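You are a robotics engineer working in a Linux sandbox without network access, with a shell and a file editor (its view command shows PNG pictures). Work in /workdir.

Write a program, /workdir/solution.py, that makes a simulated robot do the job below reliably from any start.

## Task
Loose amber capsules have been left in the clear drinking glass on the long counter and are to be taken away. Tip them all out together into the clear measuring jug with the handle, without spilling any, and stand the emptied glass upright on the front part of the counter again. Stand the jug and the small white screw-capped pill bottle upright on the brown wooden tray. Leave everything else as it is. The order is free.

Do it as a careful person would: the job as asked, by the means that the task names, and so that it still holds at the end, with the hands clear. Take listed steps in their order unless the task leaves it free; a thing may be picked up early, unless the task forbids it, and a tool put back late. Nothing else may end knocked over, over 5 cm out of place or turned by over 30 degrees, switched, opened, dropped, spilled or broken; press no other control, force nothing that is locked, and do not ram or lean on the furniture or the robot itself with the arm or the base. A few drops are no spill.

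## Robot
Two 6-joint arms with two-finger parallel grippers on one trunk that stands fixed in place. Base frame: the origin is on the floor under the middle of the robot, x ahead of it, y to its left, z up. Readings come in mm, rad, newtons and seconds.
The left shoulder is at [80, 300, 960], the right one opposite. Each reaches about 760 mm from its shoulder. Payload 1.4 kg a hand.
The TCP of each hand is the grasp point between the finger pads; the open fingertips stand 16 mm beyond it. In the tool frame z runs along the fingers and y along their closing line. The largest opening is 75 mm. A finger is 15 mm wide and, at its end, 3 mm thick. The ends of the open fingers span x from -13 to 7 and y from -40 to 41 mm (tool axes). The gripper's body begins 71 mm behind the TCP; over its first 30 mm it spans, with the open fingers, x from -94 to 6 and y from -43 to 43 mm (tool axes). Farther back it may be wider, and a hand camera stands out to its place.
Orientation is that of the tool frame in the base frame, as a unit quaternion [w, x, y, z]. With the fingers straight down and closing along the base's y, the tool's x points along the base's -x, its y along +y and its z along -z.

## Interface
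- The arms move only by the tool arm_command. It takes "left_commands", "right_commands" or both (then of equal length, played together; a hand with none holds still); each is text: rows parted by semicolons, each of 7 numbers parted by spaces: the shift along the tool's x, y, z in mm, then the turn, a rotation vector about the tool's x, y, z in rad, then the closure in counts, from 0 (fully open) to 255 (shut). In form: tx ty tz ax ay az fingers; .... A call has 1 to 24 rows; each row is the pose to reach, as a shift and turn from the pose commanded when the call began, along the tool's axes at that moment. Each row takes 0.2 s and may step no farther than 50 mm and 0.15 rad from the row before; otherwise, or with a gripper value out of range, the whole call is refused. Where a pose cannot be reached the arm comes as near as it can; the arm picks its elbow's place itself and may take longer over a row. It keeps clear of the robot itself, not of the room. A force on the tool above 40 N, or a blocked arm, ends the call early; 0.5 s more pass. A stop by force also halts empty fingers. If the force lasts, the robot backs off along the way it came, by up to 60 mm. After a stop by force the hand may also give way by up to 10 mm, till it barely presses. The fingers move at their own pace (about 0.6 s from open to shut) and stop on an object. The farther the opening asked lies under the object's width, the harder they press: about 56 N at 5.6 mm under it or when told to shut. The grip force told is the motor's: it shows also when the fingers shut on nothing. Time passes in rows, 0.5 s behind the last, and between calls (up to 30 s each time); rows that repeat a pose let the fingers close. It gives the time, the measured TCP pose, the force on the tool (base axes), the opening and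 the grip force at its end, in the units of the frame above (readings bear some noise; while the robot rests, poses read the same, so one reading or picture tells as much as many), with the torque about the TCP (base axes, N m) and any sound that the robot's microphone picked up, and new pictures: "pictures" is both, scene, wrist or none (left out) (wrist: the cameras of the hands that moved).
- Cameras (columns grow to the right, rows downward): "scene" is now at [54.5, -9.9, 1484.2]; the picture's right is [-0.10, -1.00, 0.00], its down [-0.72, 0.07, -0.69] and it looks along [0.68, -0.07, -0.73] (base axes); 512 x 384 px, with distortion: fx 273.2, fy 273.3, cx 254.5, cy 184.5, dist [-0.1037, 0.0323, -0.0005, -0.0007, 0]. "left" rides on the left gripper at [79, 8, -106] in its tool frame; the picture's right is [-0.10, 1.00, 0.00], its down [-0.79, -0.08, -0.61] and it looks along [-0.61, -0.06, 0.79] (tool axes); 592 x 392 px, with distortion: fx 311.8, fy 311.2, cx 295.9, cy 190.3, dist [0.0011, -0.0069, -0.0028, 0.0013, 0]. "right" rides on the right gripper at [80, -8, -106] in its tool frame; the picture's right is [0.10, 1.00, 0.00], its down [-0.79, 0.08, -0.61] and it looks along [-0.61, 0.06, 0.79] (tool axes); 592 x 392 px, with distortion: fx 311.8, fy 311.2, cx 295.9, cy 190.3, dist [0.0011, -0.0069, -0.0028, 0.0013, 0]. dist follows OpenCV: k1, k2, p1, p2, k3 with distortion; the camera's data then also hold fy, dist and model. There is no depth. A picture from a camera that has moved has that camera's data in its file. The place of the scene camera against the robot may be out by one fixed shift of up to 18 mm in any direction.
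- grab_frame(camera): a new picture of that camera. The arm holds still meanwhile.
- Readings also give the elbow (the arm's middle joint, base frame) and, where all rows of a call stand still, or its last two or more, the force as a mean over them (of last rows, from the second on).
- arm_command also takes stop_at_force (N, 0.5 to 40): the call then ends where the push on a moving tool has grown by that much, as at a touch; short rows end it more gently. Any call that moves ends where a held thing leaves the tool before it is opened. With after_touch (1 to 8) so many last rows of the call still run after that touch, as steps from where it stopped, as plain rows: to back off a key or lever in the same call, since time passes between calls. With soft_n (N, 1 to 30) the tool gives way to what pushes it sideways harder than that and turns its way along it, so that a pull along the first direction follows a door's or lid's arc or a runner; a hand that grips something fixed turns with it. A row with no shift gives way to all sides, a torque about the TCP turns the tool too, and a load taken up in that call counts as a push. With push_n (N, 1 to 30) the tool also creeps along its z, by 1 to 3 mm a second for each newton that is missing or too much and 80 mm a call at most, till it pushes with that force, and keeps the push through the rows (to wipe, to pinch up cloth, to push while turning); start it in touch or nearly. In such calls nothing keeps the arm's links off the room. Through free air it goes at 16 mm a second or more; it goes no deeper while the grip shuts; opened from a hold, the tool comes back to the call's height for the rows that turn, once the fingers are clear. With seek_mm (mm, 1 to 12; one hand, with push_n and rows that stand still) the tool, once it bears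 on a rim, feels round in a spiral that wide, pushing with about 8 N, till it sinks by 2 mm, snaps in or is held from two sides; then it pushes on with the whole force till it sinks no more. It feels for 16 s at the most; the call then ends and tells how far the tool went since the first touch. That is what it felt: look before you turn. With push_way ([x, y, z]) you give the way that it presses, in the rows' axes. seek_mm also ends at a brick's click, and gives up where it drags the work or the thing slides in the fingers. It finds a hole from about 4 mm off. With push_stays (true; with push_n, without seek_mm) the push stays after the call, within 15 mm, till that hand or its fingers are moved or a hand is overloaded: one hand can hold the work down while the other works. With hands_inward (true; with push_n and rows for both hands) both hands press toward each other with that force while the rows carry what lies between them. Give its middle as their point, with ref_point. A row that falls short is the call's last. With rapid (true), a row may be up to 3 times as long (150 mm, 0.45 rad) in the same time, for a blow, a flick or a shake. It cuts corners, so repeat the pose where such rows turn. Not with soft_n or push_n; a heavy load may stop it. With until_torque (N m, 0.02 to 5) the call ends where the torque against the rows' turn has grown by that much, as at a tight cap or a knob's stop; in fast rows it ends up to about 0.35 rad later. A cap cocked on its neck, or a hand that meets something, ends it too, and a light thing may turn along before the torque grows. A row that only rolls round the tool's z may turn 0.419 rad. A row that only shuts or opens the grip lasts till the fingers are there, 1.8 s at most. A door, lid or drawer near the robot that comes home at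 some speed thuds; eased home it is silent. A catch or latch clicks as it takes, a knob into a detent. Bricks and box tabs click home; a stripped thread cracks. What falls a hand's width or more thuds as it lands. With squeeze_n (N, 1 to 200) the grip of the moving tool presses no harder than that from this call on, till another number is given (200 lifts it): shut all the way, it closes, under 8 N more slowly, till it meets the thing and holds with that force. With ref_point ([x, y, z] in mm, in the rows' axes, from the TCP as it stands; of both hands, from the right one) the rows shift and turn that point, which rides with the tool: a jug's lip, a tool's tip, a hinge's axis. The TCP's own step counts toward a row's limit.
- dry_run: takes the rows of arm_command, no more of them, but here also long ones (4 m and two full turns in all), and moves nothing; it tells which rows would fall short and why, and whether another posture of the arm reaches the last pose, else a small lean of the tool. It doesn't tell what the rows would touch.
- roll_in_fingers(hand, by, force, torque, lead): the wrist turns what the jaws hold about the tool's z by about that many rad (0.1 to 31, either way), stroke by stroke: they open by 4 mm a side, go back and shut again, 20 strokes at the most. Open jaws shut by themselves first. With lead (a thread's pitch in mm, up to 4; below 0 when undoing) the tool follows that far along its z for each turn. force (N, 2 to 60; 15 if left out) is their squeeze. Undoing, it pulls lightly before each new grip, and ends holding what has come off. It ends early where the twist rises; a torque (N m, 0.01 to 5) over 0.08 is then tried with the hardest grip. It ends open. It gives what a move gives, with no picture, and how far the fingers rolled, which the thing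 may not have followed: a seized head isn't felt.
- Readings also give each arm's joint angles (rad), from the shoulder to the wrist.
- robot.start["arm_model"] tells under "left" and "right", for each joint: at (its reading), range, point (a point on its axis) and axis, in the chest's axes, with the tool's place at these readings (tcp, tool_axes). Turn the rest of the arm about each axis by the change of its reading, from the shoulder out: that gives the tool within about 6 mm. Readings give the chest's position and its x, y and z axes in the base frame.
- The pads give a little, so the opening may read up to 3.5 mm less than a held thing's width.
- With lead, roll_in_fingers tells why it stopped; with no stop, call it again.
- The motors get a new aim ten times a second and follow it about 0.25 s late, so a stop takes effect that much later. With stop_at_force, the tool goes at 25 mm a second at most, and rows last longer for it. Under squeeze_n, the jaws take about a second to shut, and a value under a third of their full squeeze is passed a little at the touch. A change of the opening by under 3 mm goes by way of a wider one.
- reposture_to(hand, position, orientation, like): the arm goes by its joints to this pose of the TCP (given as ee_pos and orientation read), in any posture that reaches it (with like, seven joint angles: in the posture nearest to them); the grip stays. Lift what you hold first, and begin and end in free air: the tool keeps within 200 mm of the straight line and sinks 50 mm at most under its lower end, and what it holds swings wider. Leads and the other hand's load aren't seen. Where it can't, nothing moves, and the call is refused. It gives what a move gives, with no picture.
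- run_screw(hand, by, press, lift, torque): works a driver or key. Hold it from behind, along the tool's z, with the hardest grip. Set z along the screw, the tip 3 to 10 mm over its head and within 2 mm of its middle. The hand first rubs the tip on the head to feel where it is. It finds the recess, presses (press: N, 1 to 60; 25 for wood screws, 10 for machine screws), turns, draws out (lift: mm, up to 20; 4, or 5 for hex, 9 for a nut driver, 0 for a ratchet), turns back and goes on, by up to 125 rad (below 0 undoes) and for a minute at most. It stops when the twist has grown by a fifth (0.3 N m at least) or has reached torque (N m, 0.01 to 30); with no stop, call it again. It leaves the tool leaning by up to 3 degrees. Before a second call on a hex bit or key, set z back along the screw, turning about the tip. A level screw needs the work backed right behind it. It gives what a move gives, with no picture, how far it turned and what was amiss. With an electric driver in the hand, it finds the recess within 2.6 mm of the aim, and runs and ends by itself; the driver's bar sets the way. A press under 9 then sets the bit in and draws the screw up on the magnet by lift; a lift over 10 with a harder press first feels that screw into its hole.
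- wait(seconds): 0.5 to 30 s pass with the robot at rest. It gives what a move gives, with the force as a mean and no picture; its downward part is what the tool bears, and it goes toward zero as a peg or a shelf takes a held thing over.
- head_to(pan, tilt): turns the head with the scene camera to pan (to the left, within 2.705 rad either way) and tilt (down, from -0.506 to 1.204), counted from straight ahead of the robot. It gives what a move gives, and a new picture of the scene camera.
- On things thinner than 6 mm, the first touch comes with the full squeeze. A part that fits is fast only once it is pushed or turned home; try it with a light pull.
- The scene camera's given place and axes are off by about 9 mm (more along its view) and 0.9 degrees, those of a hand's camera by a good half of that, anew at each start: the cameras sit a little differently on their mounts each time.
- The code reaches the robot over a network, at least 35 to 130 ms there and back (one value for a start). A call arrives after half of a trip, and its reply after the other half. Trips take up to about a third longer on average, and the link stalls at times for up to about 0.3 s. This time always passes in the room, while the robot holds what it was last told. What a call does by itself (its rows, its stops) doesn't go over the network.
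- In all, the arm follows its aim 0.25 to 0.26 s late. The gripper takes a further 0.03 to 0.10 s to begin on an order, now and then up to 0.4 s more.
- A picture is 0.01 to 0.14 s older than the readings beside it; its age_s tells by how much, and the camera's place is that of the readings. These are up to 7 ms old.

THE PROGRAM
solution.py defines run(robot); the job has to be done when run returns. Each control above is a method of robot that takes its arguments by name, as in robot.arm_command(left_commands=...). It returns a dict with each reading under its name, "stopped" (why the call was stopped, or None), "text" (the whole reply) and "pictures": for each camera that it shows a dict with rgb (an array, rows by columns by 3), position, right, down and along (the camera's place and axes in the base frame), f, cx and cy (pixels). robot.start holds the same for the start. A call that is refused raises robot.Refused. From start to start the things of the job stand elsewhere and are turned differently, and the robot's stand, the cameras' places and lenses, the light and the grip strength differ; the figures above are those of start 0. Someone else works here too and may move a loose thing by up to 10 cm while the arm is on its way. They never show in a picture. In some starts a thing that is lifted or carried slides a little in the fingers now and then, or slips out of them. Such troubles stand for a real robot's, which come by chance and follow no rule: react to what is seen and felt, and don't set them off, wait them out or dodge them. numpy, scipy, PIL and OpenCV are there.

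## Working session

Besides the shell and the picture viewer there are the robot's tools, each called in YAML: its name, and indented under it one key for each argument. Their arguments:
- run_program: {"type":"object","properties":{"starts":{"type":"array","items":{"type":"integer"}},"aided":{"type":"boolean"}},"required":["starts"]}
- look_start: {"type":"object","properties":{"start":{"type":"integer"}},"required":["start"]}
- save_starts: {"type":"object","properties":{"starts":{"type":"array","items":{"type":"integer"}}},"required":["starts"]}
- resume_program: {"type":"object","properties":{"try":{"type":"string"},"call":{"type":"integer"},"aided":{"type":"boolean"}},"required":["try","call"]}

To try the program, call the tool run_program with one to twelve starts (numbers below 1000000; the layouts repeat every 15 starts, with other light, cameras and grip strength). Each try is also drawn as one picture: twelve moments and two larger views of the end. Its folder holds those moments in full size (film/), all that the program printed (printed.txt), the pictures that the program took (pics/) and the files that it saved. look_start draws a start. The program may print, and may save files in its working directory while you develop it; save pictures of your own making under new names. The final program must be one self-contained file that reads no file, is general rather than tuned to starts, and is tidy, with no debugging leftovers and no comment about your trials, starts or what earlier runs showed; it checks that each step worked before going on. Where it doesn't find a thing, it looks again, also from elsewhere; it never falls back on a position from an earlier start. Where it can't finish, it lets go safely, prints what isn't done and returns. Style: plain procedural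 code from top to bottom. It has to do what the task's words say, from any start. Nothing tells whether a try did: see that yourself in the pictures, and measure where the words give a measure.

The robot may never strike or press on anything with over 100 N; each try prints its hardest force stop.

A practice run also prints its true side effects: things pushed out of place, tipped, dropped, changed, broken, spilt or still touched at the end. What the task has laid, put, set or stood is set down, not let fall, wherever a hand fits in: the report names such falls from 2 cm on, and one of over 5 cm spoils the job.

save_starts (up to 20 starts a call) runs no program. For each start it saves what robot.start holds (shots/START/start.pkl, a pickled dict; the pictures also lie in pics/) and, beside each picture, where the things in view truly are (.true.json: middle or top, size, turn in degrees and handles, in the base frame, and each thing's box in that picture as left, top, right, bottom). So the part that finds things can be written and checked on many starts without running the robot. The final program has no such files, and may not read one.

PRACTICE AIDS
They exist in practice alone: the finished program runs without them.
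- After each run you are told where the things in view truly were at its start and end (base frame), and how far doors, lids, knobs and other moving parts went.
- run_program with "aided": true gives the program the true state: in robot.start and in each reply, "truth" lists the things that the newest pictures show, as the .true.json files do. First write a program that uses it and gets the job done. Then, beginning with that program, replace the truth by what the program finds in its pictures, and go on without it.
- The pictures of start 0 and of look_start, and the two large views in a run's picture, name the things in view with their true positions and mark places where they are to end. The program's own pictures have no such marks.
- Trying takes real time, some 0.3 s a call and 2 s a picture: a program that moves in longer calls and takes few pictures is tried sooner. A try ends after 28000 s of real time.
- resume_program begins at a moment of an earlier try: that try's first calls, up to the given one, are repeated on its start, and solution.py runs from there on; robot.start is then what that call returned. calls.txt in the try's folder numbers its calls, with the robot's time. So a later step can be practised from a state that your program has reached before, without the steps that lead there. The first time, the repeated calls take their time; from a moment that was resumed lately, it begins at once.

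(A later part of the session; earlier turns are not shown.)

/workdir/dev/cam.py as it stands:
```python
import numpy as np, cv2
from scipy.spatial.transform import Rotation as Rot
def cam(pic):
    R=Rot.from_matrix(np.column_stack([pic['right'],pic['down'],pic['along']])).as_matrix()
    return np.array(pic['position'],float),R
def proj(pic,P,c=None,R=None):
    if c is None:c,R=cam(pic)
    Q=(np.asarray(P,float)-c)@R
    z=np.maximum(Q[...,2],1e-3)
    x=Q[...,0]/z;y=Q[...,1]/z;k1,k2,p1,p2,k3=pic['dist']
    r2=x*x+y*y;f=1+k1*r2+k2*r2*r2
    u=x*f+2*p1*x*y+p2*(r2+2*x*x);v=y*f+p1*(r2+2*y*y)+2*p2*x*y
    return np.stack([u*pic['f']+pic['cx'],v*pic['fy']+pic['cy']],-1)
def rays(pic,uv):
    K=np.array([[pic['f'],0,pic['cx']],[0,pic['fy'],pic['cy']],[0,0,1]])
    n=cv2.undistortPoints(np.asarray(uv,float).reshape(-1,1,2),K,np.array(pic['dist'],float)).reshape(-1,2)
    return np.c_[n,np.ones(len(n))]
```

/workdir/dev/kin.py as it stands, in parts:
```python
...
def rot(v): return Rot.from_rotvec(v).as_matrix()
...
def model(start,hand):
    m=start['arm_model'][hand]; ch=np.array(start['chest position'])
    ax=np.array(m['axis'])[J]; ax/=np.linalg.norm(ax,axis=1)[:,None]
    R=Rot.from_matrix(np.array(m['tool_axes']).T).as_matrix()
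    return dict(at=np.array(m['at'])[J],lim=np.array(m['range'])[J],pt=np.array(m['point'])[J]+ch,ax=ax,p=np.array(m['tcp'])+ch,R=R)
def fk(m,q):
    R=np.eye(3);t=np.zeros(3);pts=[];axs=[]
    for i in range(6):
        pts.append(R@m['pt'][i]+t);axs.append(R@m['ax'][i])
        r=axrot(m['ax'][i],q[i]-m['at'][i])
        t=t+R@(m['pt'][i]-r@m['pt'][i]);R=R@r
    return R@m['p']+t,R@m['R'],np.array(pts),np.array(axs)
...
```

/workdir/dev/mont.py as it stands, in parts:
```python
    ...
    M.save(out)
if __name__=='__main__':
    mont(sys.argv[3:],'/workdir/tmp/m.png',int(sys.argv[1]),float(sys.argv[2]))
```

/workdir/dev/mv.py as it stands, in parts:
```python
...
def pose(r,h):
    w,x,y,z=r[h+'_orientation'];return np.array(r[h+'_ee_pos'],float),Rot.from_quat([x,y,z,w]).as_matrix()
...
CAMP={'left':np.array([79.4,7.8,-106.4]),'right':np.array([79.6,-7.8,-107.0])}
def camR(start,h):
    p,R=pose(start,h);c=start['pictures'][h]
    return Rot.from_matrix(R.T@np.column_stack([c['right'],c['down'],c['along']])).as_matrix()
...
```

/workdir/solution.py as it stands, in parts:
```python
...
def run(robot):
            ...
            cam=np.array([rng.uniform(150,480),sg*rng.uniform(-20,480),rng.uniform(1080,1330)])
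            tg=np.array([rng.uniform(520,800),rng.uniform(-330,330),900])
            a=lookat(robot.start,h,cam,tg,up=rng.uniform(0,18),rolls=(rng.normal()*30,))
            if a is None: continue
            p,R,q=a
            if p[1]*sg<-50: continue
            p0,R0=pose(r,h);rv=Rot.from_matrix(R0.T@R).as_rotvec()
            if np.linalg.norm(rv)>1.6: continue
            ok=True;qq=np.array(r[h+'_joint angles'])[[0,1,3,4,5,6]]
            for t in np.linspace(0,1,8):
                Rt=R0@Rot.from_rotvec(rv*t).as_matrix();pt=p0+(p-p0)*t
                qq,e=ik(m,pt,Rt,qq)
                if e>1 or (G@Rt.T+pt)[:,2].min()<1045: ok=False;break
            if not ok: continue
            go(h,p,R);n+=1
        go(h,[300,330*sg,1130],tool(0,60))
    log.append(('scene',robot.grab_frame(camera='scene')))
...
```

View /workdir/tmp/m.png

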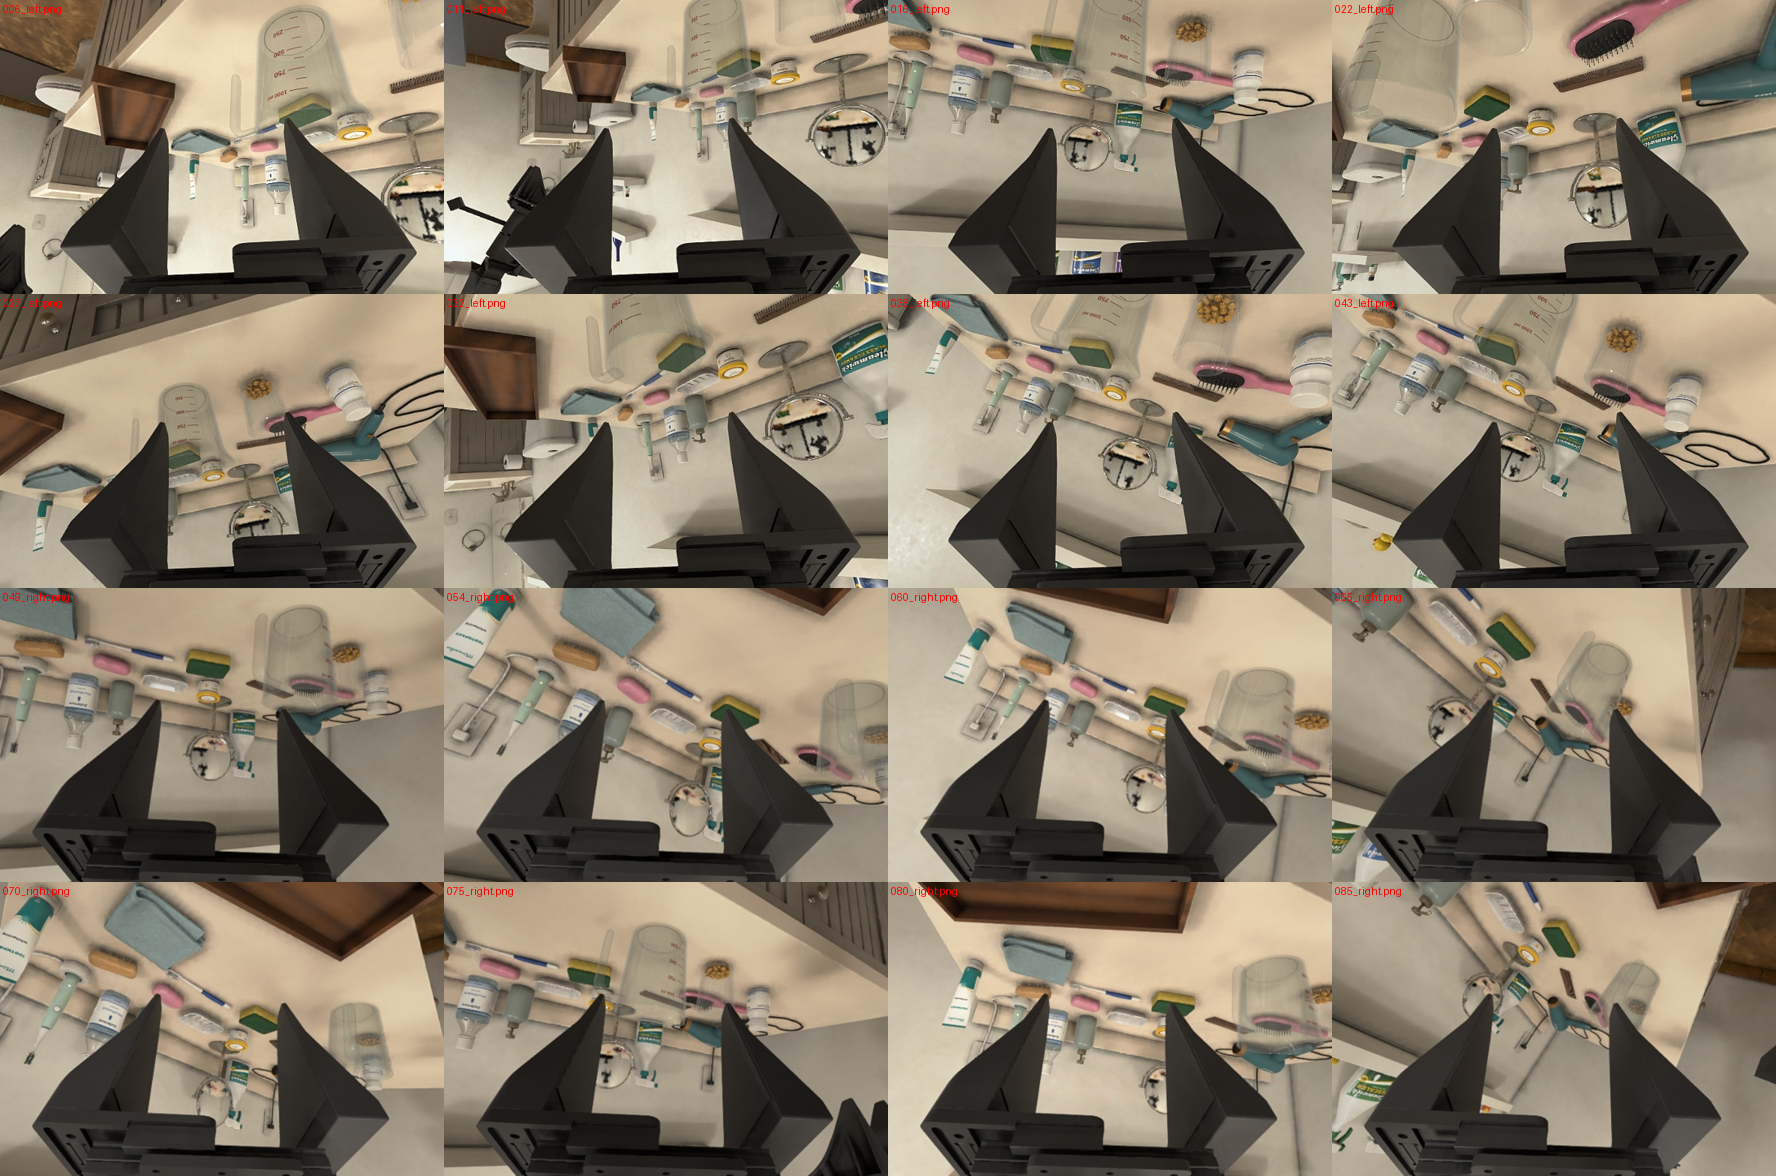

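```bash
cd /workdir; ls -l --time-style=full-iso runs/004_start0/pics/*.png runs/004_start6/pics/*.png | awk '{print $7,$9}' | tail -30; cat runs/004_start0/printed.txt; ps aux | grep -c solution; cd dev; python3 -c "
from mv import *
import json,glob
from cam import *
G=np.array([[0,45,16],[0,-45,16],[-94,60,-65],[-94,-60,-65],[0,60,-65],[0,-60,-65],[100,0,-112],[-44,0,-200]])
for s in (0,6):
    st=pickle.load(open(f'../shots/{s}/start.pkl','rb'))
    f=sorted(g for g in glob.glob(f'../runs/004_start{s}/pics/*left.json'))[-1]
    c,R=cam(json.load(open(f)));Rt=R@camR(st,'left').T;p=c-Rt@CAMP['left']
    print(f,(G@Rt.T+p)[:,2].min())
"
```

```text
00:00:00.000000000 runs/004_start0/pics/000_left.png
00:00:00.000000000 runs/004_start0/pics/000_right.png
00:00:00.000000000 runs/004_start0/pics/000_scene.png
00:00:00.000000000 runs/004_start0/pics/006_left.png
00:00:00.000000000 runs/004_start0/pics/007_left.png
00:00:00.000000000 runs/004_start0/pics/008_left.png
00:00:00.000000000 runs/004_start0/pics/010_left.png
00:00:00.000000000 runs/004_start0/pics/011_left.png
00:00:00.000000000 runs/004_start0/pics/012_left.png
00:00:00.000000000 runs/004_start0/pics/014_left.png
00:00:00.000000000 runs/004_start0/pics/015_left.png
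00:00:00.000000000 runs/004_start0/pics/016_left.png
00:00:00.000000000 runs/004_start6/pics/000_left.png
00:00:00.000000000 runs/004_start6/pics/000_right.png
00:00:00.000000000 runs/004_start6/pics/000_scene.png
00:00:00.000000000 runs/004_start6/pics/006_left.png
00:00:00.000000000 runs/004_start6/pics/007_left.png
00:00:00.000000000 runs/004_start6/pics/008_left.png
00:00:00.000000000 runs/004_start6/pics/010_left.png
00:00:00.000000000 runs/004_start6/pics/011_left.png
00:00:00.000000000 runs/004_start6/pics/012_left.png
00:00:00.000000000 runs/004_start6/pics/014_left.png
00:00:00.000000000 runs/004_start6/pics/015_left.png
00:00:00.000000000 runs/004_start6/pics/016_left.png
1
../runs/004_start0/pics/016_left.json 1042.0432570775974
../runs/004_start6/pics/016_left.json 1041.1340750639463
```

```bash
cd /workdir/dev; cat > ba1.py <<'EOF'
from mv import *
from cam import *
import time
from scipy.optimize import least_squares
from scipy.sparse import lil_matrix
np.set_printoptions(precision=2,suppress=True,linewidth=170)
start,log=pickle.load(open('../runs/004_start9/log.pkl','rb'))
V=[(h,r,r['pictures'][h]) for h,r in log if h!='scene']
mask={}
for h in ('left','right'):
    g=np.median([p['rgb'].mean(2) for hh,r,p in V if hh==h],0)
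    mask[h]=(cv2.dilate((g<85).astype(np.uint8),np.ones((13,13)))==0).astype(np.uint8)
sift=cv2.SIFT_create(contrastThreshold=0.015)
t=time.time()
F=[]
for h,r,p in V:
    g=cv2.cvtColor(p['rgb'],cv2.COLOR_RGB2GRAY)
    k,d=sift.detectAndCompute(g,mask[h]);d=np.sqrt(d/d.sum(1,keepdims=True))
    F.append((np.array([x.pt for x in k])-0.25,d.astype(np.float32)))
print([len(f[0]) for f in F],time.time()-t)
bf=cv2.BFMatcher()
par={}
def find(a):
    while par.setdefault(a,a)!=a:a=par[a]
    return a
cnt=np.zeros((len(V),len(V)),int)
for i in range(len(V)):
    for j in range(i):
        m=[a for a,b in bf.knnMatch(F[i][1],F[j][1],k=2) if a.distance<0.75*b.distance]
        if len(m)<20:continue
        a=np.array([x.queryIdx for x in m]);b=np.array([x.trainIdx for x in m])
        na=rays(V[i][2],F[i][0][a])[:,:2];nb=rays(V[j][2],F[j][0][b])[:,:2]
        E,inl=cv2.findEssentialMat(na,nb,np.eye(3),cv2.USAC_MAGSAC,0.999,0.7/311)
        if E is None:continue
        inl=inl.ravel()>0
        if inl.sum()<20:continue
        cnt[i,j]=cnt[j,i]=inl.sum()
        for x,y in zip(a[inl],b[inl]):par[find((i,x))]=find((j,y))
tr={}
for a in list(par):tr.setdefault(find(a),[]).append(a)
T=[t for t in tr.values() if len({a[0] for a in t})==len(t) and len(t)>=3]
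print(len(T),sum(map(len,T)),time.time()-t);print(cnt.max(1))
obs=np.array([(a[0],k,*F[a[0]][0][a[1]]) for k,t in enumerate(T) for a in t])
pickle.dump(obs,open('../tmp/obs9.pkl','wb'))
EOF
timeout 500 python3 ba1.py
```

```text
[730, 819, 782, 603, 842, 628, 747, 767, 655, 796, 427, 606, 662, 716, 622, 531, 525, 666, 690, 771, 752, 803, 576, 590, 787, 760, 883, 549, 690, 590, 549, 707, 677, 407, 711, 776, 791, 716, 464, 575, 647, 596, 619, 406, 601, 500, 534, 776, 715, 704, 573, 591, 693, 657, 788, 792, 520, 663, 768, 543, 551, 468] 5.009732246398926
1647 9351 61.380802392959595
[ 66 219  54  71  67  49 156  99  76 219  43  84  54  84  67  67  58  71  62 156  99  86  72  59  94 213 213  63  94  82  82 112 132  58 148 148  88 107  65  84 111 120
  45  71  97 107 106  94  88  94  44  97  85 115 153 153  68  75 132  80 120 104]
```

```bash
cd /workdir/dev; cat > ba2.py <<'EOF'
from mv import *
from cam import *
import time
np.set_printoptions(precision=2,suppress=True,linewidth=170)
start,log=pickle.load(open('../runs/004_start9/log.pkl','rb'))
V=[(h,r,r['pictures'][h]) for h,r in log if h!='scene']
obs=pickle.load(open('../tmp/obs9.pkl','rb'))
vi=obs[:,0].astype(int);pi=obs[:,1].astype(int)
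n=rays(V[0][2],obs[:,2:])
C0=np.array([cam(p)[0] for h,r,p in V]);R0=np.array([cam(p)[1] for h,r,p in V])
def skew(v):
    S=np.zeros(v.shape[:-1]+(3,3));S[...,0,1]=-v[...,2];S[...,0,2]=v[...,1];S[...,1,2]=-v[...,0];return S-np.swapaxes(S,-1,-2)
def tri(C,R,w):
    d=np.einsum('nij,nj->ni',R[vi],n);d/=np.linalg.norm(d,axis=1)[:,None]
    M=(np.eye(3)-d[:,:,None]*d[:,None,:])*w[:,None,None]
    A=np.zeros((pi.max()+1,3,3));b=np.zeros((pi.max()+1,3))
    np.add.at(A,pi,M+1e-4*np.eye(3));np.add.at(b,pi,np.einsum('nij,nj->ni',M,C[vi])+1e-4*(C[vi]+600*d))
    return np.linalg.solve(A,b[...,None])[...,0]
C=C0.copy();R=R0.copy();X=tri(C,R,np.ones(len(vi)));N=len(V);P=len(X)
for it in range(40):
    s=max(0.5,12*0.8**it)
    Q=np.einsum('nji,nj->ni',R[vi],X[pi]-C[vi]);z=np.maximum(Q[:,2],50)
    e=311.5*(n[:,:2]-Q[:,:2]/z[:,None]);w=1/(1+(e**2).sum(1)/s**2)/s**2*(Q[:,2]>80)
    D=np.zeros((len(z),2,3));D[:,0,0]=D[:,1,1]=1/z;D[:,:,2]=-Q[:,:2]/z[:,None]**2
    Jp=311.5*D@np.swapaxes(R[vi],1,2);Jc=np.concatenate([-Jp,Jp@skew(X[pi]-C[vi])],2)
    U=np.zeros((N,6,6));Vv=np.zeros((P,3,3))+1e-6*np.eye(3);gc=np.zeros((N,6));gp=np.zeros((P,3));W=np.zeros((P,N,6,3))
    JcT=np.swapaxes(Jc,1,2)*w[:,None,None];JpT=np.swapaxes(Jp,1,2)*w[:,None,None]
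    np.add.at(U,vi,JcT@Jc);np.add.at(Vv,pi,JpT@Jp);np.add.at(gc,vi,(JcT@e[...,None])[...,0]);np.add.at(gp,pi,(JpT@e[...,None])[...,0]);W[pi,vi]=JcT@Jp
    pr=np.array([1/8.]*3+[1/0.06]*3)**2
    d0=np.c_[C-C0,Rot.from_matrix(R@np.swapaxes(R0,1,2)).as_rotvec()]
    H=np.zeros((6*N,6*N))
    for i in range(N):H[6*i:6*i+6,6*i:6*i+6]=U[i]+np.diag(pr)
    Vi=np.linalg.inv(Vv);W=W.reshape(P,6*N,3);WV=W@Vi
    H-=np.tensordot(WV,W,([0,2],[0,2]));g=(gc-pr*d0).ravel()-np.einsum('pij,pj->i',WV,gp)
    dc=np.linalg.solve(H,g);X+=(Vi@(gp-np.einsum('pij,i->pj',W,dc))[...,None])[...,0]
    dc=dc.reshape(N,6);C+=dc[:,:3];R=Rot.from_rotvec(dc[:,3:]).as_matrix()@R
print(np.median(np.linalg.norm(e,axis=1)),(np.linalg.norm(e,axis=1)<1).mean())
for i in range(0,N,3):print(V[i][0],np.array(V[i][1][V[i][0]+'_joint angles'])[J],d0[i,:3],np.degrees(d0[i,3:]),((vi==i)&(np.linalg.norm(e,axis=1)<1)).sum())
pickle.dump((C,R,X,H),open('../tmp/ba9.pkl','wb'))
EOF
timeout 500 python3 ba2.py
```

```text
0.3549260153019414 0.7741418030157202
left [ 0.52 -0.12  1.62  1.03  1.42 -0.14] [2.46 5.26 0.47] [1.49 2.08 1.22] 119
left [ 0.4  -0.36  1.74  1.1   1.42  0.21] [1.73 0.95 0.14] [1.09 2.17 1.03] 113
left [ 0.25 -0.29  1.76  1.04  1.26 -0.84] [ 1.22  2.74 -3.25] [0.53 2.12 0.96] 186
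left [ 0.22  0.03  1.49  1.14  1.15 -0.09] [0.51 0.44 3.84] [0.65 2.31 1.03] 173
left [-0.11  0.46  0.77  1.4   1.26 -0.54] [-1.67 -2.25  0.43] [-0.68  2.17  1.2 ] 82
left [0.81 0.29 0.85 1.29 1.74 0.69] [ 2.24  4.29 -1.19] [2.14 1.79 0.91] 98
left [ 0.29 -0.14  1.73  0.75  1.58 -0.93] [ 2.3   2.9  -3.58] [0.33 2.01 0.77] 111
left [ 0.04 -0.17  1.19  1.42  1.32 -1.3 ] [-0.9   1.36 -6.8 ] [-0.38  1.91  0.94] 110
left [ 0.21 -0.27  1.56  1.08  1.39  0.38] [ 1.78 -1.23  0.54] [0.12 2.53 0.88] 162
left [0.36 0.13 1.19 1.45 1.76 0.26] [ 1.75 -0.59  5.04] [0.7  1.98 1.21] 90
left [-0.14 -0.27  1.48  1.41  1.49 -0.12] [ 1.73 -5.95  1.17] [-1.01  1.78  1.17] 103
right [ 0.38  0.28  1.09  1.35  1.18 -0.2 ] [ 0.09 -1.37  0.61] [ 1.26 -2.25  1.65] 83
right [ 0.13  0.4   0.82  1.41  1.58 -0.43] [-1.65 -2.77  2.97] [ 1.03 -1.5   1.95] 97
right [ 0.07 -0.48  1.81  1.21  1.61  0.22] [-2.69  0.47 -2.32] [ 0.77 -2.18  1.95] 118
right [-0.27  0.01  1.44  1.4   0.68 -1.05] [ 1.47 -0.65  1.55] [ 0.94 -3.29  1.32] 67
right [ 0.24 -0.08  1.49  1.15  1.76  0.15] [-3.86  0.07 -0.35] [ 0.57 -1.69  2.18] 136
right [-0.12  0.35  0.91  1.48  1.32 -0.8 ] [-0.46  0.03  1.74] [ 0.98 -2.13  2.08] 71
right [ 0.7   0.16  1.28  1.04  1.76 -0.46] [ 0.87 -1.44  3.71] [ 0.43 -1.07  2.24] 111
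right [ 0.62 -0.11  1.13  1.49  1.74 -0.11] [-1.84 -0.71  0.46] [ 0.69 -1.36  2.  ] 152
right [-0.07 -0.17  1.58  1.33  1.07 -0.52] [ 0.47 -0.15 -1.27] [ 1.06 -2.77  1.72] 106
right [ 0.01 -0.1   1.29  1.23  1.22 -1.08] [-0.2  -0.45  3.06] [ 0.39 -2.07  2.1 ] 91
```

```bash
cd /workdir/dev; cat > ba3.py <<'EOF'
from mv import *
from cam import *
np.set_printoptions(precision=2,suppress=True,linewidth=170)
start,log=pickle.load(open('../runs/004_start9/log.pkl','rb'))
V=[(h,r,r['pictures'][h]) for h,r in log if h!='scene']
C,R,X,H=pickle.load(open('../tmp/ba9.pkl','rb'))
N=len(V)
C0=np.array([cam(p)[0] for h,r,p in V]);R0=np.array([cam(p)[1] for h,r,p in V])
d=np.c_[C-C0,Rot.from_matrix(R@np.swapaxes(R0,1,2)).as_rotvec()]
M={h:model(start,h) for h in ('left','right')}
def skew(v):return np.array([[0,-v[2],v[1]],[v[2],0,-v[0]],[-v[1],v[0],0]])
Js=[];taus=[];dirs=[];prev={};Qs=[]
for i,(h,r,p) in enumerate(V):
    q=np.array(r[h+'_joint angles'])[J];pp,RR,pts,axs=fk(M[h],q)
    Js.append(np.vstack([np.cross(axs,C0[i]-pts).T,axs.T]))
    coms=[(0,pts[1],0),(1,(pts[1]+pts[2])/2,1.47),(2,(pts[2]+pts[3])/2,0.98),(3,(pts[3]+pts[4])/2,0.47),(4,pts[4],0.4),(5,pp+RR@[-44,0,-100],0.6)]
    taus.append([sum(np.cross((c-pts[j])/1000,[0,0,-9.81*m])@axs[j] for k,c,m in coms if k>=j) for j in range(6)])
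    dirs.append(np.sign(q-prev.get(h,q)));prev[h]=q;Qs.append(q)
    if i%15==0:print('fk vs reading',pp-pose(r,h)[0],'cam',pose(r,h)[1].T@(C0[i]-pose(r,h)[0]))
taus=np.array(taus);dirs=np.array(dirs);Qs=np.array(Qs)
print(taus.mean(0),taus.std(0))
S=np.linalg.inv(H)
def fit(terms):
    cols=[];pri=[];names=[]
    def add(name,f,sig,per=True):
        for hh in (('left','right') if per else (None,)):
            A=np.vstack([f(i)*(hh is None or V[i][0]==hh) for i in range(N)]);cols.append(A);pri.extend(np.broadcast_to(sig,A.shape[1]));names.append((name,hh,A.shape[1]))
    add('gauge',lambda i:np.block([[np.eye(3),-skew(C0[i]-[300,0,1100]),(C0[i]-[300,0,1100])[:,None]],[np.zeros((3,3)),np.eye(3),np.zeros((3,1))]]),[50]*3+[.3]*3+[.1],False)
    dg=np.pi/180
    add('off',lambda i:Js[i]*dg,2)
    add('mount',lambda i:np.block([[R0[i],np.zeros((3,3))],[np.zeros((3,3)),R0[i]*dg]]),[3,3,3,.4,.4,.4])
    if 'tau' in terms:add('tau',lambda i:Js[i]*taus[i]*dg,1)
    if 'sgn' in terms:add('sgn',lambda i:Js[i]*np.tanh(taus[i]/0.03)*dg,1)
    if 'dir' in terms:add('dir',lambda i:Js[i]*dirs[i]*dg,1)
    if 'gain' in terms:add('gain',lambda i:Js[i]*(Qs[i]-Qs.mean(0))*dg,1)
    A=np.hstack(cols);pri=np.array(pri)
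    Wt=np.tile([1/1.5]*3+[1/(0.12*dg)]*3,N);w=np.ones(6*N)
    for _ in range(8):
        Hh=(A*(Wt**2*w)[:,None]).T@A+np.diag(1/pri**2)
        x=np.linalg.solve(Hh,A.T@(Wt**2*w*d.ravel()));res=(d.ravel()-A@x);w=1/(1+(res*Wt/2)**2)
    res=res.reshape(N,6)*[1,1,1,1/dg,1/dg,1/dg];sd=np.sqrt(np.diag(np.linalg.inv(Hh)))
    print(terms,'rms',res.std(0),'mad',1.48*np.median(abs(res),0));k=0
    for n,hh,m in names:print('   ',n,hh,x[k:k+m],'+-',sd[k:k+m]);k+=m
fit([]);fit(['tau']);fit(['tau','dir']);fit(['tau','sgn','dir','gain'])
EOF
timeout 500 python3 ba3.py
```

```text
fk vs reading [0.34 0.41 0.02] cam [  79.67    7.65 -106.49]
fk vs reading [-0.18  0.24  0.29] cam [  79.89    7.66 -106.43]
fk vs reading [ 0.39  0.66 -0.39] cam [  79.98    7.52 -106.63]
fk vs reading [0.1  0.5  0.22] cam [  78.89   -7.44 -106.97]
fk vs reading [-0.04  0.19 -0.19] cam [  78.84   -8.52 -106.77]
[ 0.    4.84  5.18  0.88  0.03 -0.  ] [0.   2.15 0.29 0.15 0.13 0.  ]
[] rms [0.66 0.83 2.17 0.29 0.38 0.12] mad [0.66 0.84 0.79 0.15 0.09 0.13]
    gauge None [ 6.26 -4.56  1.44  0.   -0.02 -0.03 -0.01] +- [0.63 0.77 1.17 0.   0.   0.   0.  ]
    off left [-1.71  0.14 -0.21  3.18 -0.31  1.04] +- [0.13 0.17 0.41 0.3  0.05 0.38]
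    off right [ 1.04  0.1   0.05 -0.55 -1.26 -1.82] +- [0.13 0.17 0.43 0.31 0.06 0.38]
    mount left [-2.08 -2.13 -2.55  0.25  0.22  0.21] +- [0.93 0.71 0.88 0.04 0.23 0.3 ]
    mount right [-0.33  0.67 -3.63 -0.47  0.35  0.2 ] +- [0.92 0.67 0.83 0.04 0.23 0.3 ]
['tau'] rms [0.73 0.86 2.05 0.24 0.34 0.12] mad [0.62 0.82 0.95 0.09 0.07 0.15]
    gauge None [ 6.58 -4.47  2.99  0.   -0.02 -0.03 -0.01] +- [0.63 0.79 1.21 0.   0.   0.   0.  ]
    off left [-1.72 -0.08 -0.34  2.75 -0.39  1.07] +- [0.13 0.19 0.6  0.34 0.05 0.38]
    off right [ 1.03 -0.13  0.2  -0.82 -1.32 -1.81] +- [0.13 0.2  0.62 0.36 0.06 0.38]
    mount left [-1.99 -2.61 -2.24  0.21  0.21  0.19] +- [0.93 0.71 0.88 0.04 0.23 0.3 ]
    mount right [-0.47  0.47 -3.52 -0.47  0.34  0.2 ] +- [0.92 0.68 0.83 0.04 0.23 0.3 ]
    tau left [ 0.    0.04  0.07  0.46  1.07 -0.  ] +- [1.   0.01 0.07 0.16 0.23 1.  ]
    tau right [ 0.    0.04  0.03  0.23  0.83 -0.  ] +- [1.   0.01 0.08 0.18 0.21 1.  ]
['tau', 'dir'] rms [0.76 0.76 2.   0.24 0.33 0.08] mad [0.69 0.66 0.97 0.06 0.07 0.06]
    gauge None [ 6.56 -4.41  3.06  0.   -0.03 -0.03 -0.01] +- [0.63 0.79 1.21 0.   0.   0.   0.  ]
    off left [-1.69 -0.01 -0.56  2.72 -0.41  1.08] +- [0.13 0.2  0.68 0.35 0.06 0.38]
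    off right [ 1.   -0.06  0.37 -0.72 -1.35 -1.81] +- [0.13 0.2  0.65 0.37 0.06 0.38]
    mount left [-2.05 -2.42 -2.51  0.19  0.22  0.2 ] +- [0.94 0.71 0.88 0.04 0.23 0.3 ]
    mount right [-0.42  0.7  -3.81 -0.49  0.34  0.2 ] +- [0.92 0.68 0.84 0.04 0.23 0.3 ]
    tau left [ 0.    0.05  0.11  0.5   1.06 -0.  ] +- [1.   0.02 0.09 0.18 0.28 1.  ]
    tau right [ 0.    0.04  0.01  0.08  1.03 -0.  ] +- [1.   0.01 0.08 0.2  0.24 1.  ]
    dir left [-0.14 -0.02 -0.02  0.01 -0.1  -0.05] +- [0.03 0.04 0.04 0.04 0.04 0.02]
    dir right [-0.11 -0.04 -0.04 -0.02 -0.05 -0.04] +- [0.03 0.03 0.03 0.03 0.03 0.02]
['tau', 'sgn', 'dir', 'gain'] rms [0.67 0.75 2.08 0.24 0.32 0.08] mad [0.59 0.62 0.97 0.06 0.07 0.06]
    gauge None [ 6.59 -4.42  3.12  0.   -0.03 -0.03 -0.01] +- [0.64 0.8  1.27 0.   0.   0.   0.  ]
    off left [-1.67 -0.01 -0.94  2.2  -0.39  1.12] +- [0.13 1.   1.33 0.96 0.06 0.38]
    off right [ 1.02  0.2  -0.32 -0.58 -1.34 -1.8 ] +- [0.13 0.56 1.34 0.96 0.06 0.38]
    mount left [-2.09 -2.22 -2.5   0.19  0.22  0.2 ] +- [0.94 0.73 0.89 0.04 0.23 0.3 ]
    mount right [-0.37  0.74 -3.66 -0.49  0.34  0.2 ] +- [0.93 0.69 0.85 0.04 0.23 0.3 ]
    tau left [ 0.    0.05  0.25  0.43  0.08 -0.  ] +- [1.   0.11 0.22 0.3  0.92 1.  ]
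    tau right [ 0.   -0.02  0.15  0.13  0.22 -0.  ] +- [1.   0.1  0.22 0.3  0.91 1.  ]
    sgn left [ 0.   -0.   -0.23  0.55  0.08 -0.02] +- [1.   0.9  0.93 0.9  0.05 1.  ]
    sgn right [ 0.    0.04 -0.08 -0.15  0.1  -0.02] +- [1.   0.08 0.93 0.9  0.06 1.  ]
    dir left [-0.13 -0.02 -0.02 -0.01 -0.08 -0.05] +- [0.03 0.04 0.04 0.04 0.04 0.03]
    dir right [-0.11 -0.03 -0.03 -0.03 -0.05 -0.04] +- [0.03 0.04 0.03 0.03 0.03 0.03]
    gain left [-0.05 -0.29 -0.33  0.04 -0.26 -0.01] +- [0.07 0.82 0.26 0.41 0.33 0.04]
    gain right [-0.05  0.26 -0.18  0.1  -0.11 -0.01] +- [0.08 0.82 0.25 0.41 0.33 0.05]
```

```bash
cd /workdir/dev
cat > cal.py <<'EOF'
from mv import *
from cam import *
def skew(v):
    S=np.zeros(v.shape[:-1]+(3,3));S[...,0,1]=-v[...,2];S[...,0,2]=v[...,1];S[...,1,2]=-v[...,0];return S-np.swapaxes(S,-1,-2)
DG=np.pi/180
def flex(m,q):
    pp,RR,pts,axs=fk(m,q)
    coms=[(1,(pts[1]+pts[2])/2,1.47),(2,(pts[2]+pts[3])/2,0.98),(3,(pts[3]+pts[4])/2,0.47),(4,pts[4],0.4),(5,pp+RR@[-44,0,-100],0.6)]
    tau=np.array([sum(np.cross((c-pts[j])/1000,[0,0,-9.81*m])@axs[j] for k,c,m in coms if k>=j) for j in range(6)])
    return tau*np.array([0,.04,.04,.4,.4,0])*DG
def campose(start,h,q,th):
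    m=model(start,h);p,R,pts,axs=fk(m,q+th[:6]+flex(m,q))
    c=p+R@(CAMP[h]+th[6:9]);Rc=R@rot(th[9:12])@camR(start,h)
    A=np.zeros((6,12));A[:3,:6]=np.cross(axs,c-pts).T;A[3:,:6]=axs.T;A[:3,6:9]=R;A[3:,9:]=R
    return c,Rc,A
def solve(start,V,obs,iters=30):
    vi=obs[:,0].astype(int);pi=np.unique(obs[:,1],return_inverse=True)[1];n=rays(V[0][2],obs[:,2:])
    N=len(V);P=pi.max()+1;x=np.zeros(24+6*N);X=None
    sig=np.r_[np.tile(np.r_[np.array([1.5,.4,.4,2.5,1.5,2])*DG,3,3,3,[.4*DG]*3],2),np.tile([.5]*3+[.1*DG]*3,N)]
    for it in range(iters):
        C=[];R=[];A=np.zeros((6*N,len(x)));A[:,24:]=np.eye(6*N)
        for i,(h,r,p) in enumerate(V):
            k=0 if h=='left' else 12
            c,Rc,a=campose(start,h,np.array(r[h+'_joint angles'])[J],x[k:k+12]);e=x[24+6*i:30+6*i]
            C.append(c+e[:3]);R.append(rot(e[3:])@Rc);A[6*i:6*i+6,k:k+12]=a
        C=np.array(C);R=np.array(R)
        if X is None:
            d=np.einsum('nij,nj->ni',R[vi],n);d/=np.linalg.norm(d,axis=1)[:,None]
            M=(np.eye(3)-d[:,:,None]*d[:,None,:]);B=np.zeros((P,3,3));b=np.zeros((P,3))
            np.add.at(B,pi,M+1e-3*np.eye(3));np.add.at(b,pi,np.einsum('nij,nj->ni',M,C[vi])+1e-3*(C[vi]+600*d))
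            X=np.linalg.solve(B,b[...,None])[...,0]
        s=max(0.5,12*0.75**it)
        Q=np.einsum('nji,nj->ni',R[vi],X[pi]-C[vi]);z=np.maximum(Q[:,2],50)
        e=311.5*(n[:,:2]-Q[:,:2]/z[:,None]);w=1/(1+(e**2).sum(1)/s**2)/s**2*(Q[:,2]>80)
        D=np.zeros((len(z),2,3));D[:,0,0]=D[:,1,1]=1/z;D[:,:,2]=-Q[:,:2]/z[:,None]**2
        Jp=311.5*D@np.swapaxes(R[vi],1,2);Jc=np.concatenate([-Jp,Jp@skew(X[pi]-C[vi])],2)
        U=np.zeros((N,6,6));Vv=np.zeros((P,3,3))+1e-6*np.eye(3);gc=np.zeros((N,6));gp=np.zeros((P,3));W=np.zeros((P,N,6,3))
        JcT=np.swapaxes(Jc,1,2)*w[:,None,None];JpT=np.swapaxes(Jp,1,2)*w[:,None,None]
        np.add.at(U,vi,JcT@Jc);np.add.at(Vv,pi,JpT@Jp);np.add.at(gc,vi,(JcT@e[...,None])[...,0]);np.add.at(gp,pi,(JpT@e[...,None])[...,0]);W[pi,vi]=JcT@Jp
        H=np.zeros((6*N,6*N))
        for i in range(N):H[6*i:6*i+6,6*i:6*i+6]=U[i]
        Vi=np.linalg.inv(Vv);W=W.reshape(P,6*N,3);WV=W@Vi
        H-=np.tensordot(WV,W,([0,2],[0,2]));g=gc.ravel()-np.einsum('pij,pj->i',WV,gp)
        HH=A.T@H@A+np.diag(sig**-2.);dx=np.linalg.solve(HH,A.T@g-x/sig**2);x+=dx
        X+=(Vi@(gp-np.einsum('pij,i->pj',W,A@dx))[...,None])[...,0]
    en=np.linalg.norm(e,axis=1)
    good=np.bincount(pi,en<1)>=np.maximum(2,np.bincount(pi)*0.7)
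    return x,C,R,X[good],np.linalg.inv(HH),en
if __name__=='__main__':
    np.set_printoptions(precision=2,suppress=True,linewidth=170)
    start,log=pickle.load(open('../runs/004_start9/log.pkl','rb'))
    V=[(h,r,r['pictures'][h]) for h,r in log if h!='scene']
    obs=pickle.load(open('../tmp/obs9.pkl','rb'))
    x,C,R,X,S,en=solve(start,V,obs)
    u=np.tile([1/DG]*6+[1]*3+[1/DG]*3,2)
    print((x[:24]*u).reshape(2,12));print((np.sqrt(np.diag(S))[:24]*u).reshape(2,12));print(np.median(en),x[24:].reshape(-1,6).std(0)*[1,1,1,1/DG,1/DG,1/DG])
    pickle.dump((x,C,R,X),open('../tmp/cal9.pkl','wb'))
EOF
timeout 500 python3 cal.py
cat > t4.py <<'EOF'
from cal import *
import sys
start,log=pickle.load(open('../runs/004_start9/log.pkl','rb'))
V=[(h,r,r['pictures'][h]) for h,r in log if h!='scene']
x,C,R,X=pickle.load(open('../tmp/cal9.pkl','rb'))
# profile views: vertical plane through the axis, facing the camera
def prof(i,c,w,hh,res):
    d=np.r_[c-C[i][:2],0];d/=np.linalg.norm(d);s=np.cross(d,[0,0,1])
    a,z=np.meshgrid(np.arange(-w,w,res),np.arange(hh,-40,-res))
    P=np.r_[c,860]+a[...,None]*s+z[...,None]*[0,0,1]
    uv=proj(V[i][2],P,C[i],R[i]).astype(np.float32)
    return cv2.remap(V[i][2]['rgb'],uv[...,0],uv[...,1],cv2.INTER_CUBIC),uv
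for name,c,w,hh in (('glass',np.array([507,245.]),55,135),('bottle',np.array([539,404.]),55,135),('jug',np.array([501,112.]),115,190)):
    res=w/150;sc=[]
    for i in range(len(V)):
        uv=proj(V[i][2],[[*c,845],[*c,860+hh-20]],C[i],R[i]);ok=(uv[:,0]>30).all() and (uv[:,0]<560).all() and (uv[:,1]>0).all() and (uv[:,1]<190).all()
        if ok:sc.append((np.linalg.norm(C[i]-[*c,900]),i))
    sc.sort();print(name,[(int(a),i,int(np.degrees(np.arctan2(C[i][2]-900,np.linalg.norm(C[i][:2]-c))))) for a,i in sc[:6]])
    ims=[]
    for _,i in sc[:6]:
        im=prof(i,c,w,hh,res)[0].astype(float);m=np.median(im.reshape(-1,3),0);im=np.clip((im-m)*2.5+150,0,255).astype(np.uint8)
        for v in range(0,hh,20):cv2.line(im,(0,int((hh-v)/res)),(8,int((hh-v)/res)),(255,0,0))
        for v in range(-100,101,10):cv2.line(im,(int((v+w)/res),0),(int((v+w)/res),12 if v==0 else 5),(255,0,0))
        ims.append(im)
    cv2.imwrite(f'../tmp/p_{name}.png',np.hstack(ims)[...,::-1])
a=[cv2.imread(f'../tmp/p_{n}.png') for n in ('glass','bottle','jug')]
W=max(i.shape[1] for i in a)
cv2.imwrite('../tmp/m.png',np.vstack([np.pad(i,((0,0),(0,W-i.shape[1]),(0,0))) for i in a]))
EOF
python3 t4.py
```

```text
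[[-1.65 -0.03 -0.13  2.66 -0.37  1.14  4.31 -1.03 -0.82 -0.29  0.26  0.  ]
 [ 0.91 -0.09  0.16 -1.05 -1.29 -1.88  2.11 -0.41 -3.27 -0.42 -0.36 -0.06]]
[[0.08 0.09 0.19 0.15 0.04 0.38 0.33 0.88 0.49 0.04 0.03 0.38]
 [0.08 0.1  0.2  0.15 0.04 0.38 0.34 0.86 0.52 0.04 0.03 0.38]]
0.3613090851232063 [0.22 0.32 0.24 0.1  0.08 0.11]
glass [(326, 9, 42), (341, 1, 42), (375, 27, 45), (382, 13, 37), (403, 24, 41), (408, 17, 36)]
bottle [(363, 13, 39), (397, 11, 38), (425, 23, 51), (438, 27, 37), (464, 29, 28), (465, 24, 35)]
jug [(357, 38, 46), (381, 6, 34), (387, 22, 45), (388, 7, 51), (392, 26, 30), (396, 12, 38)]
```

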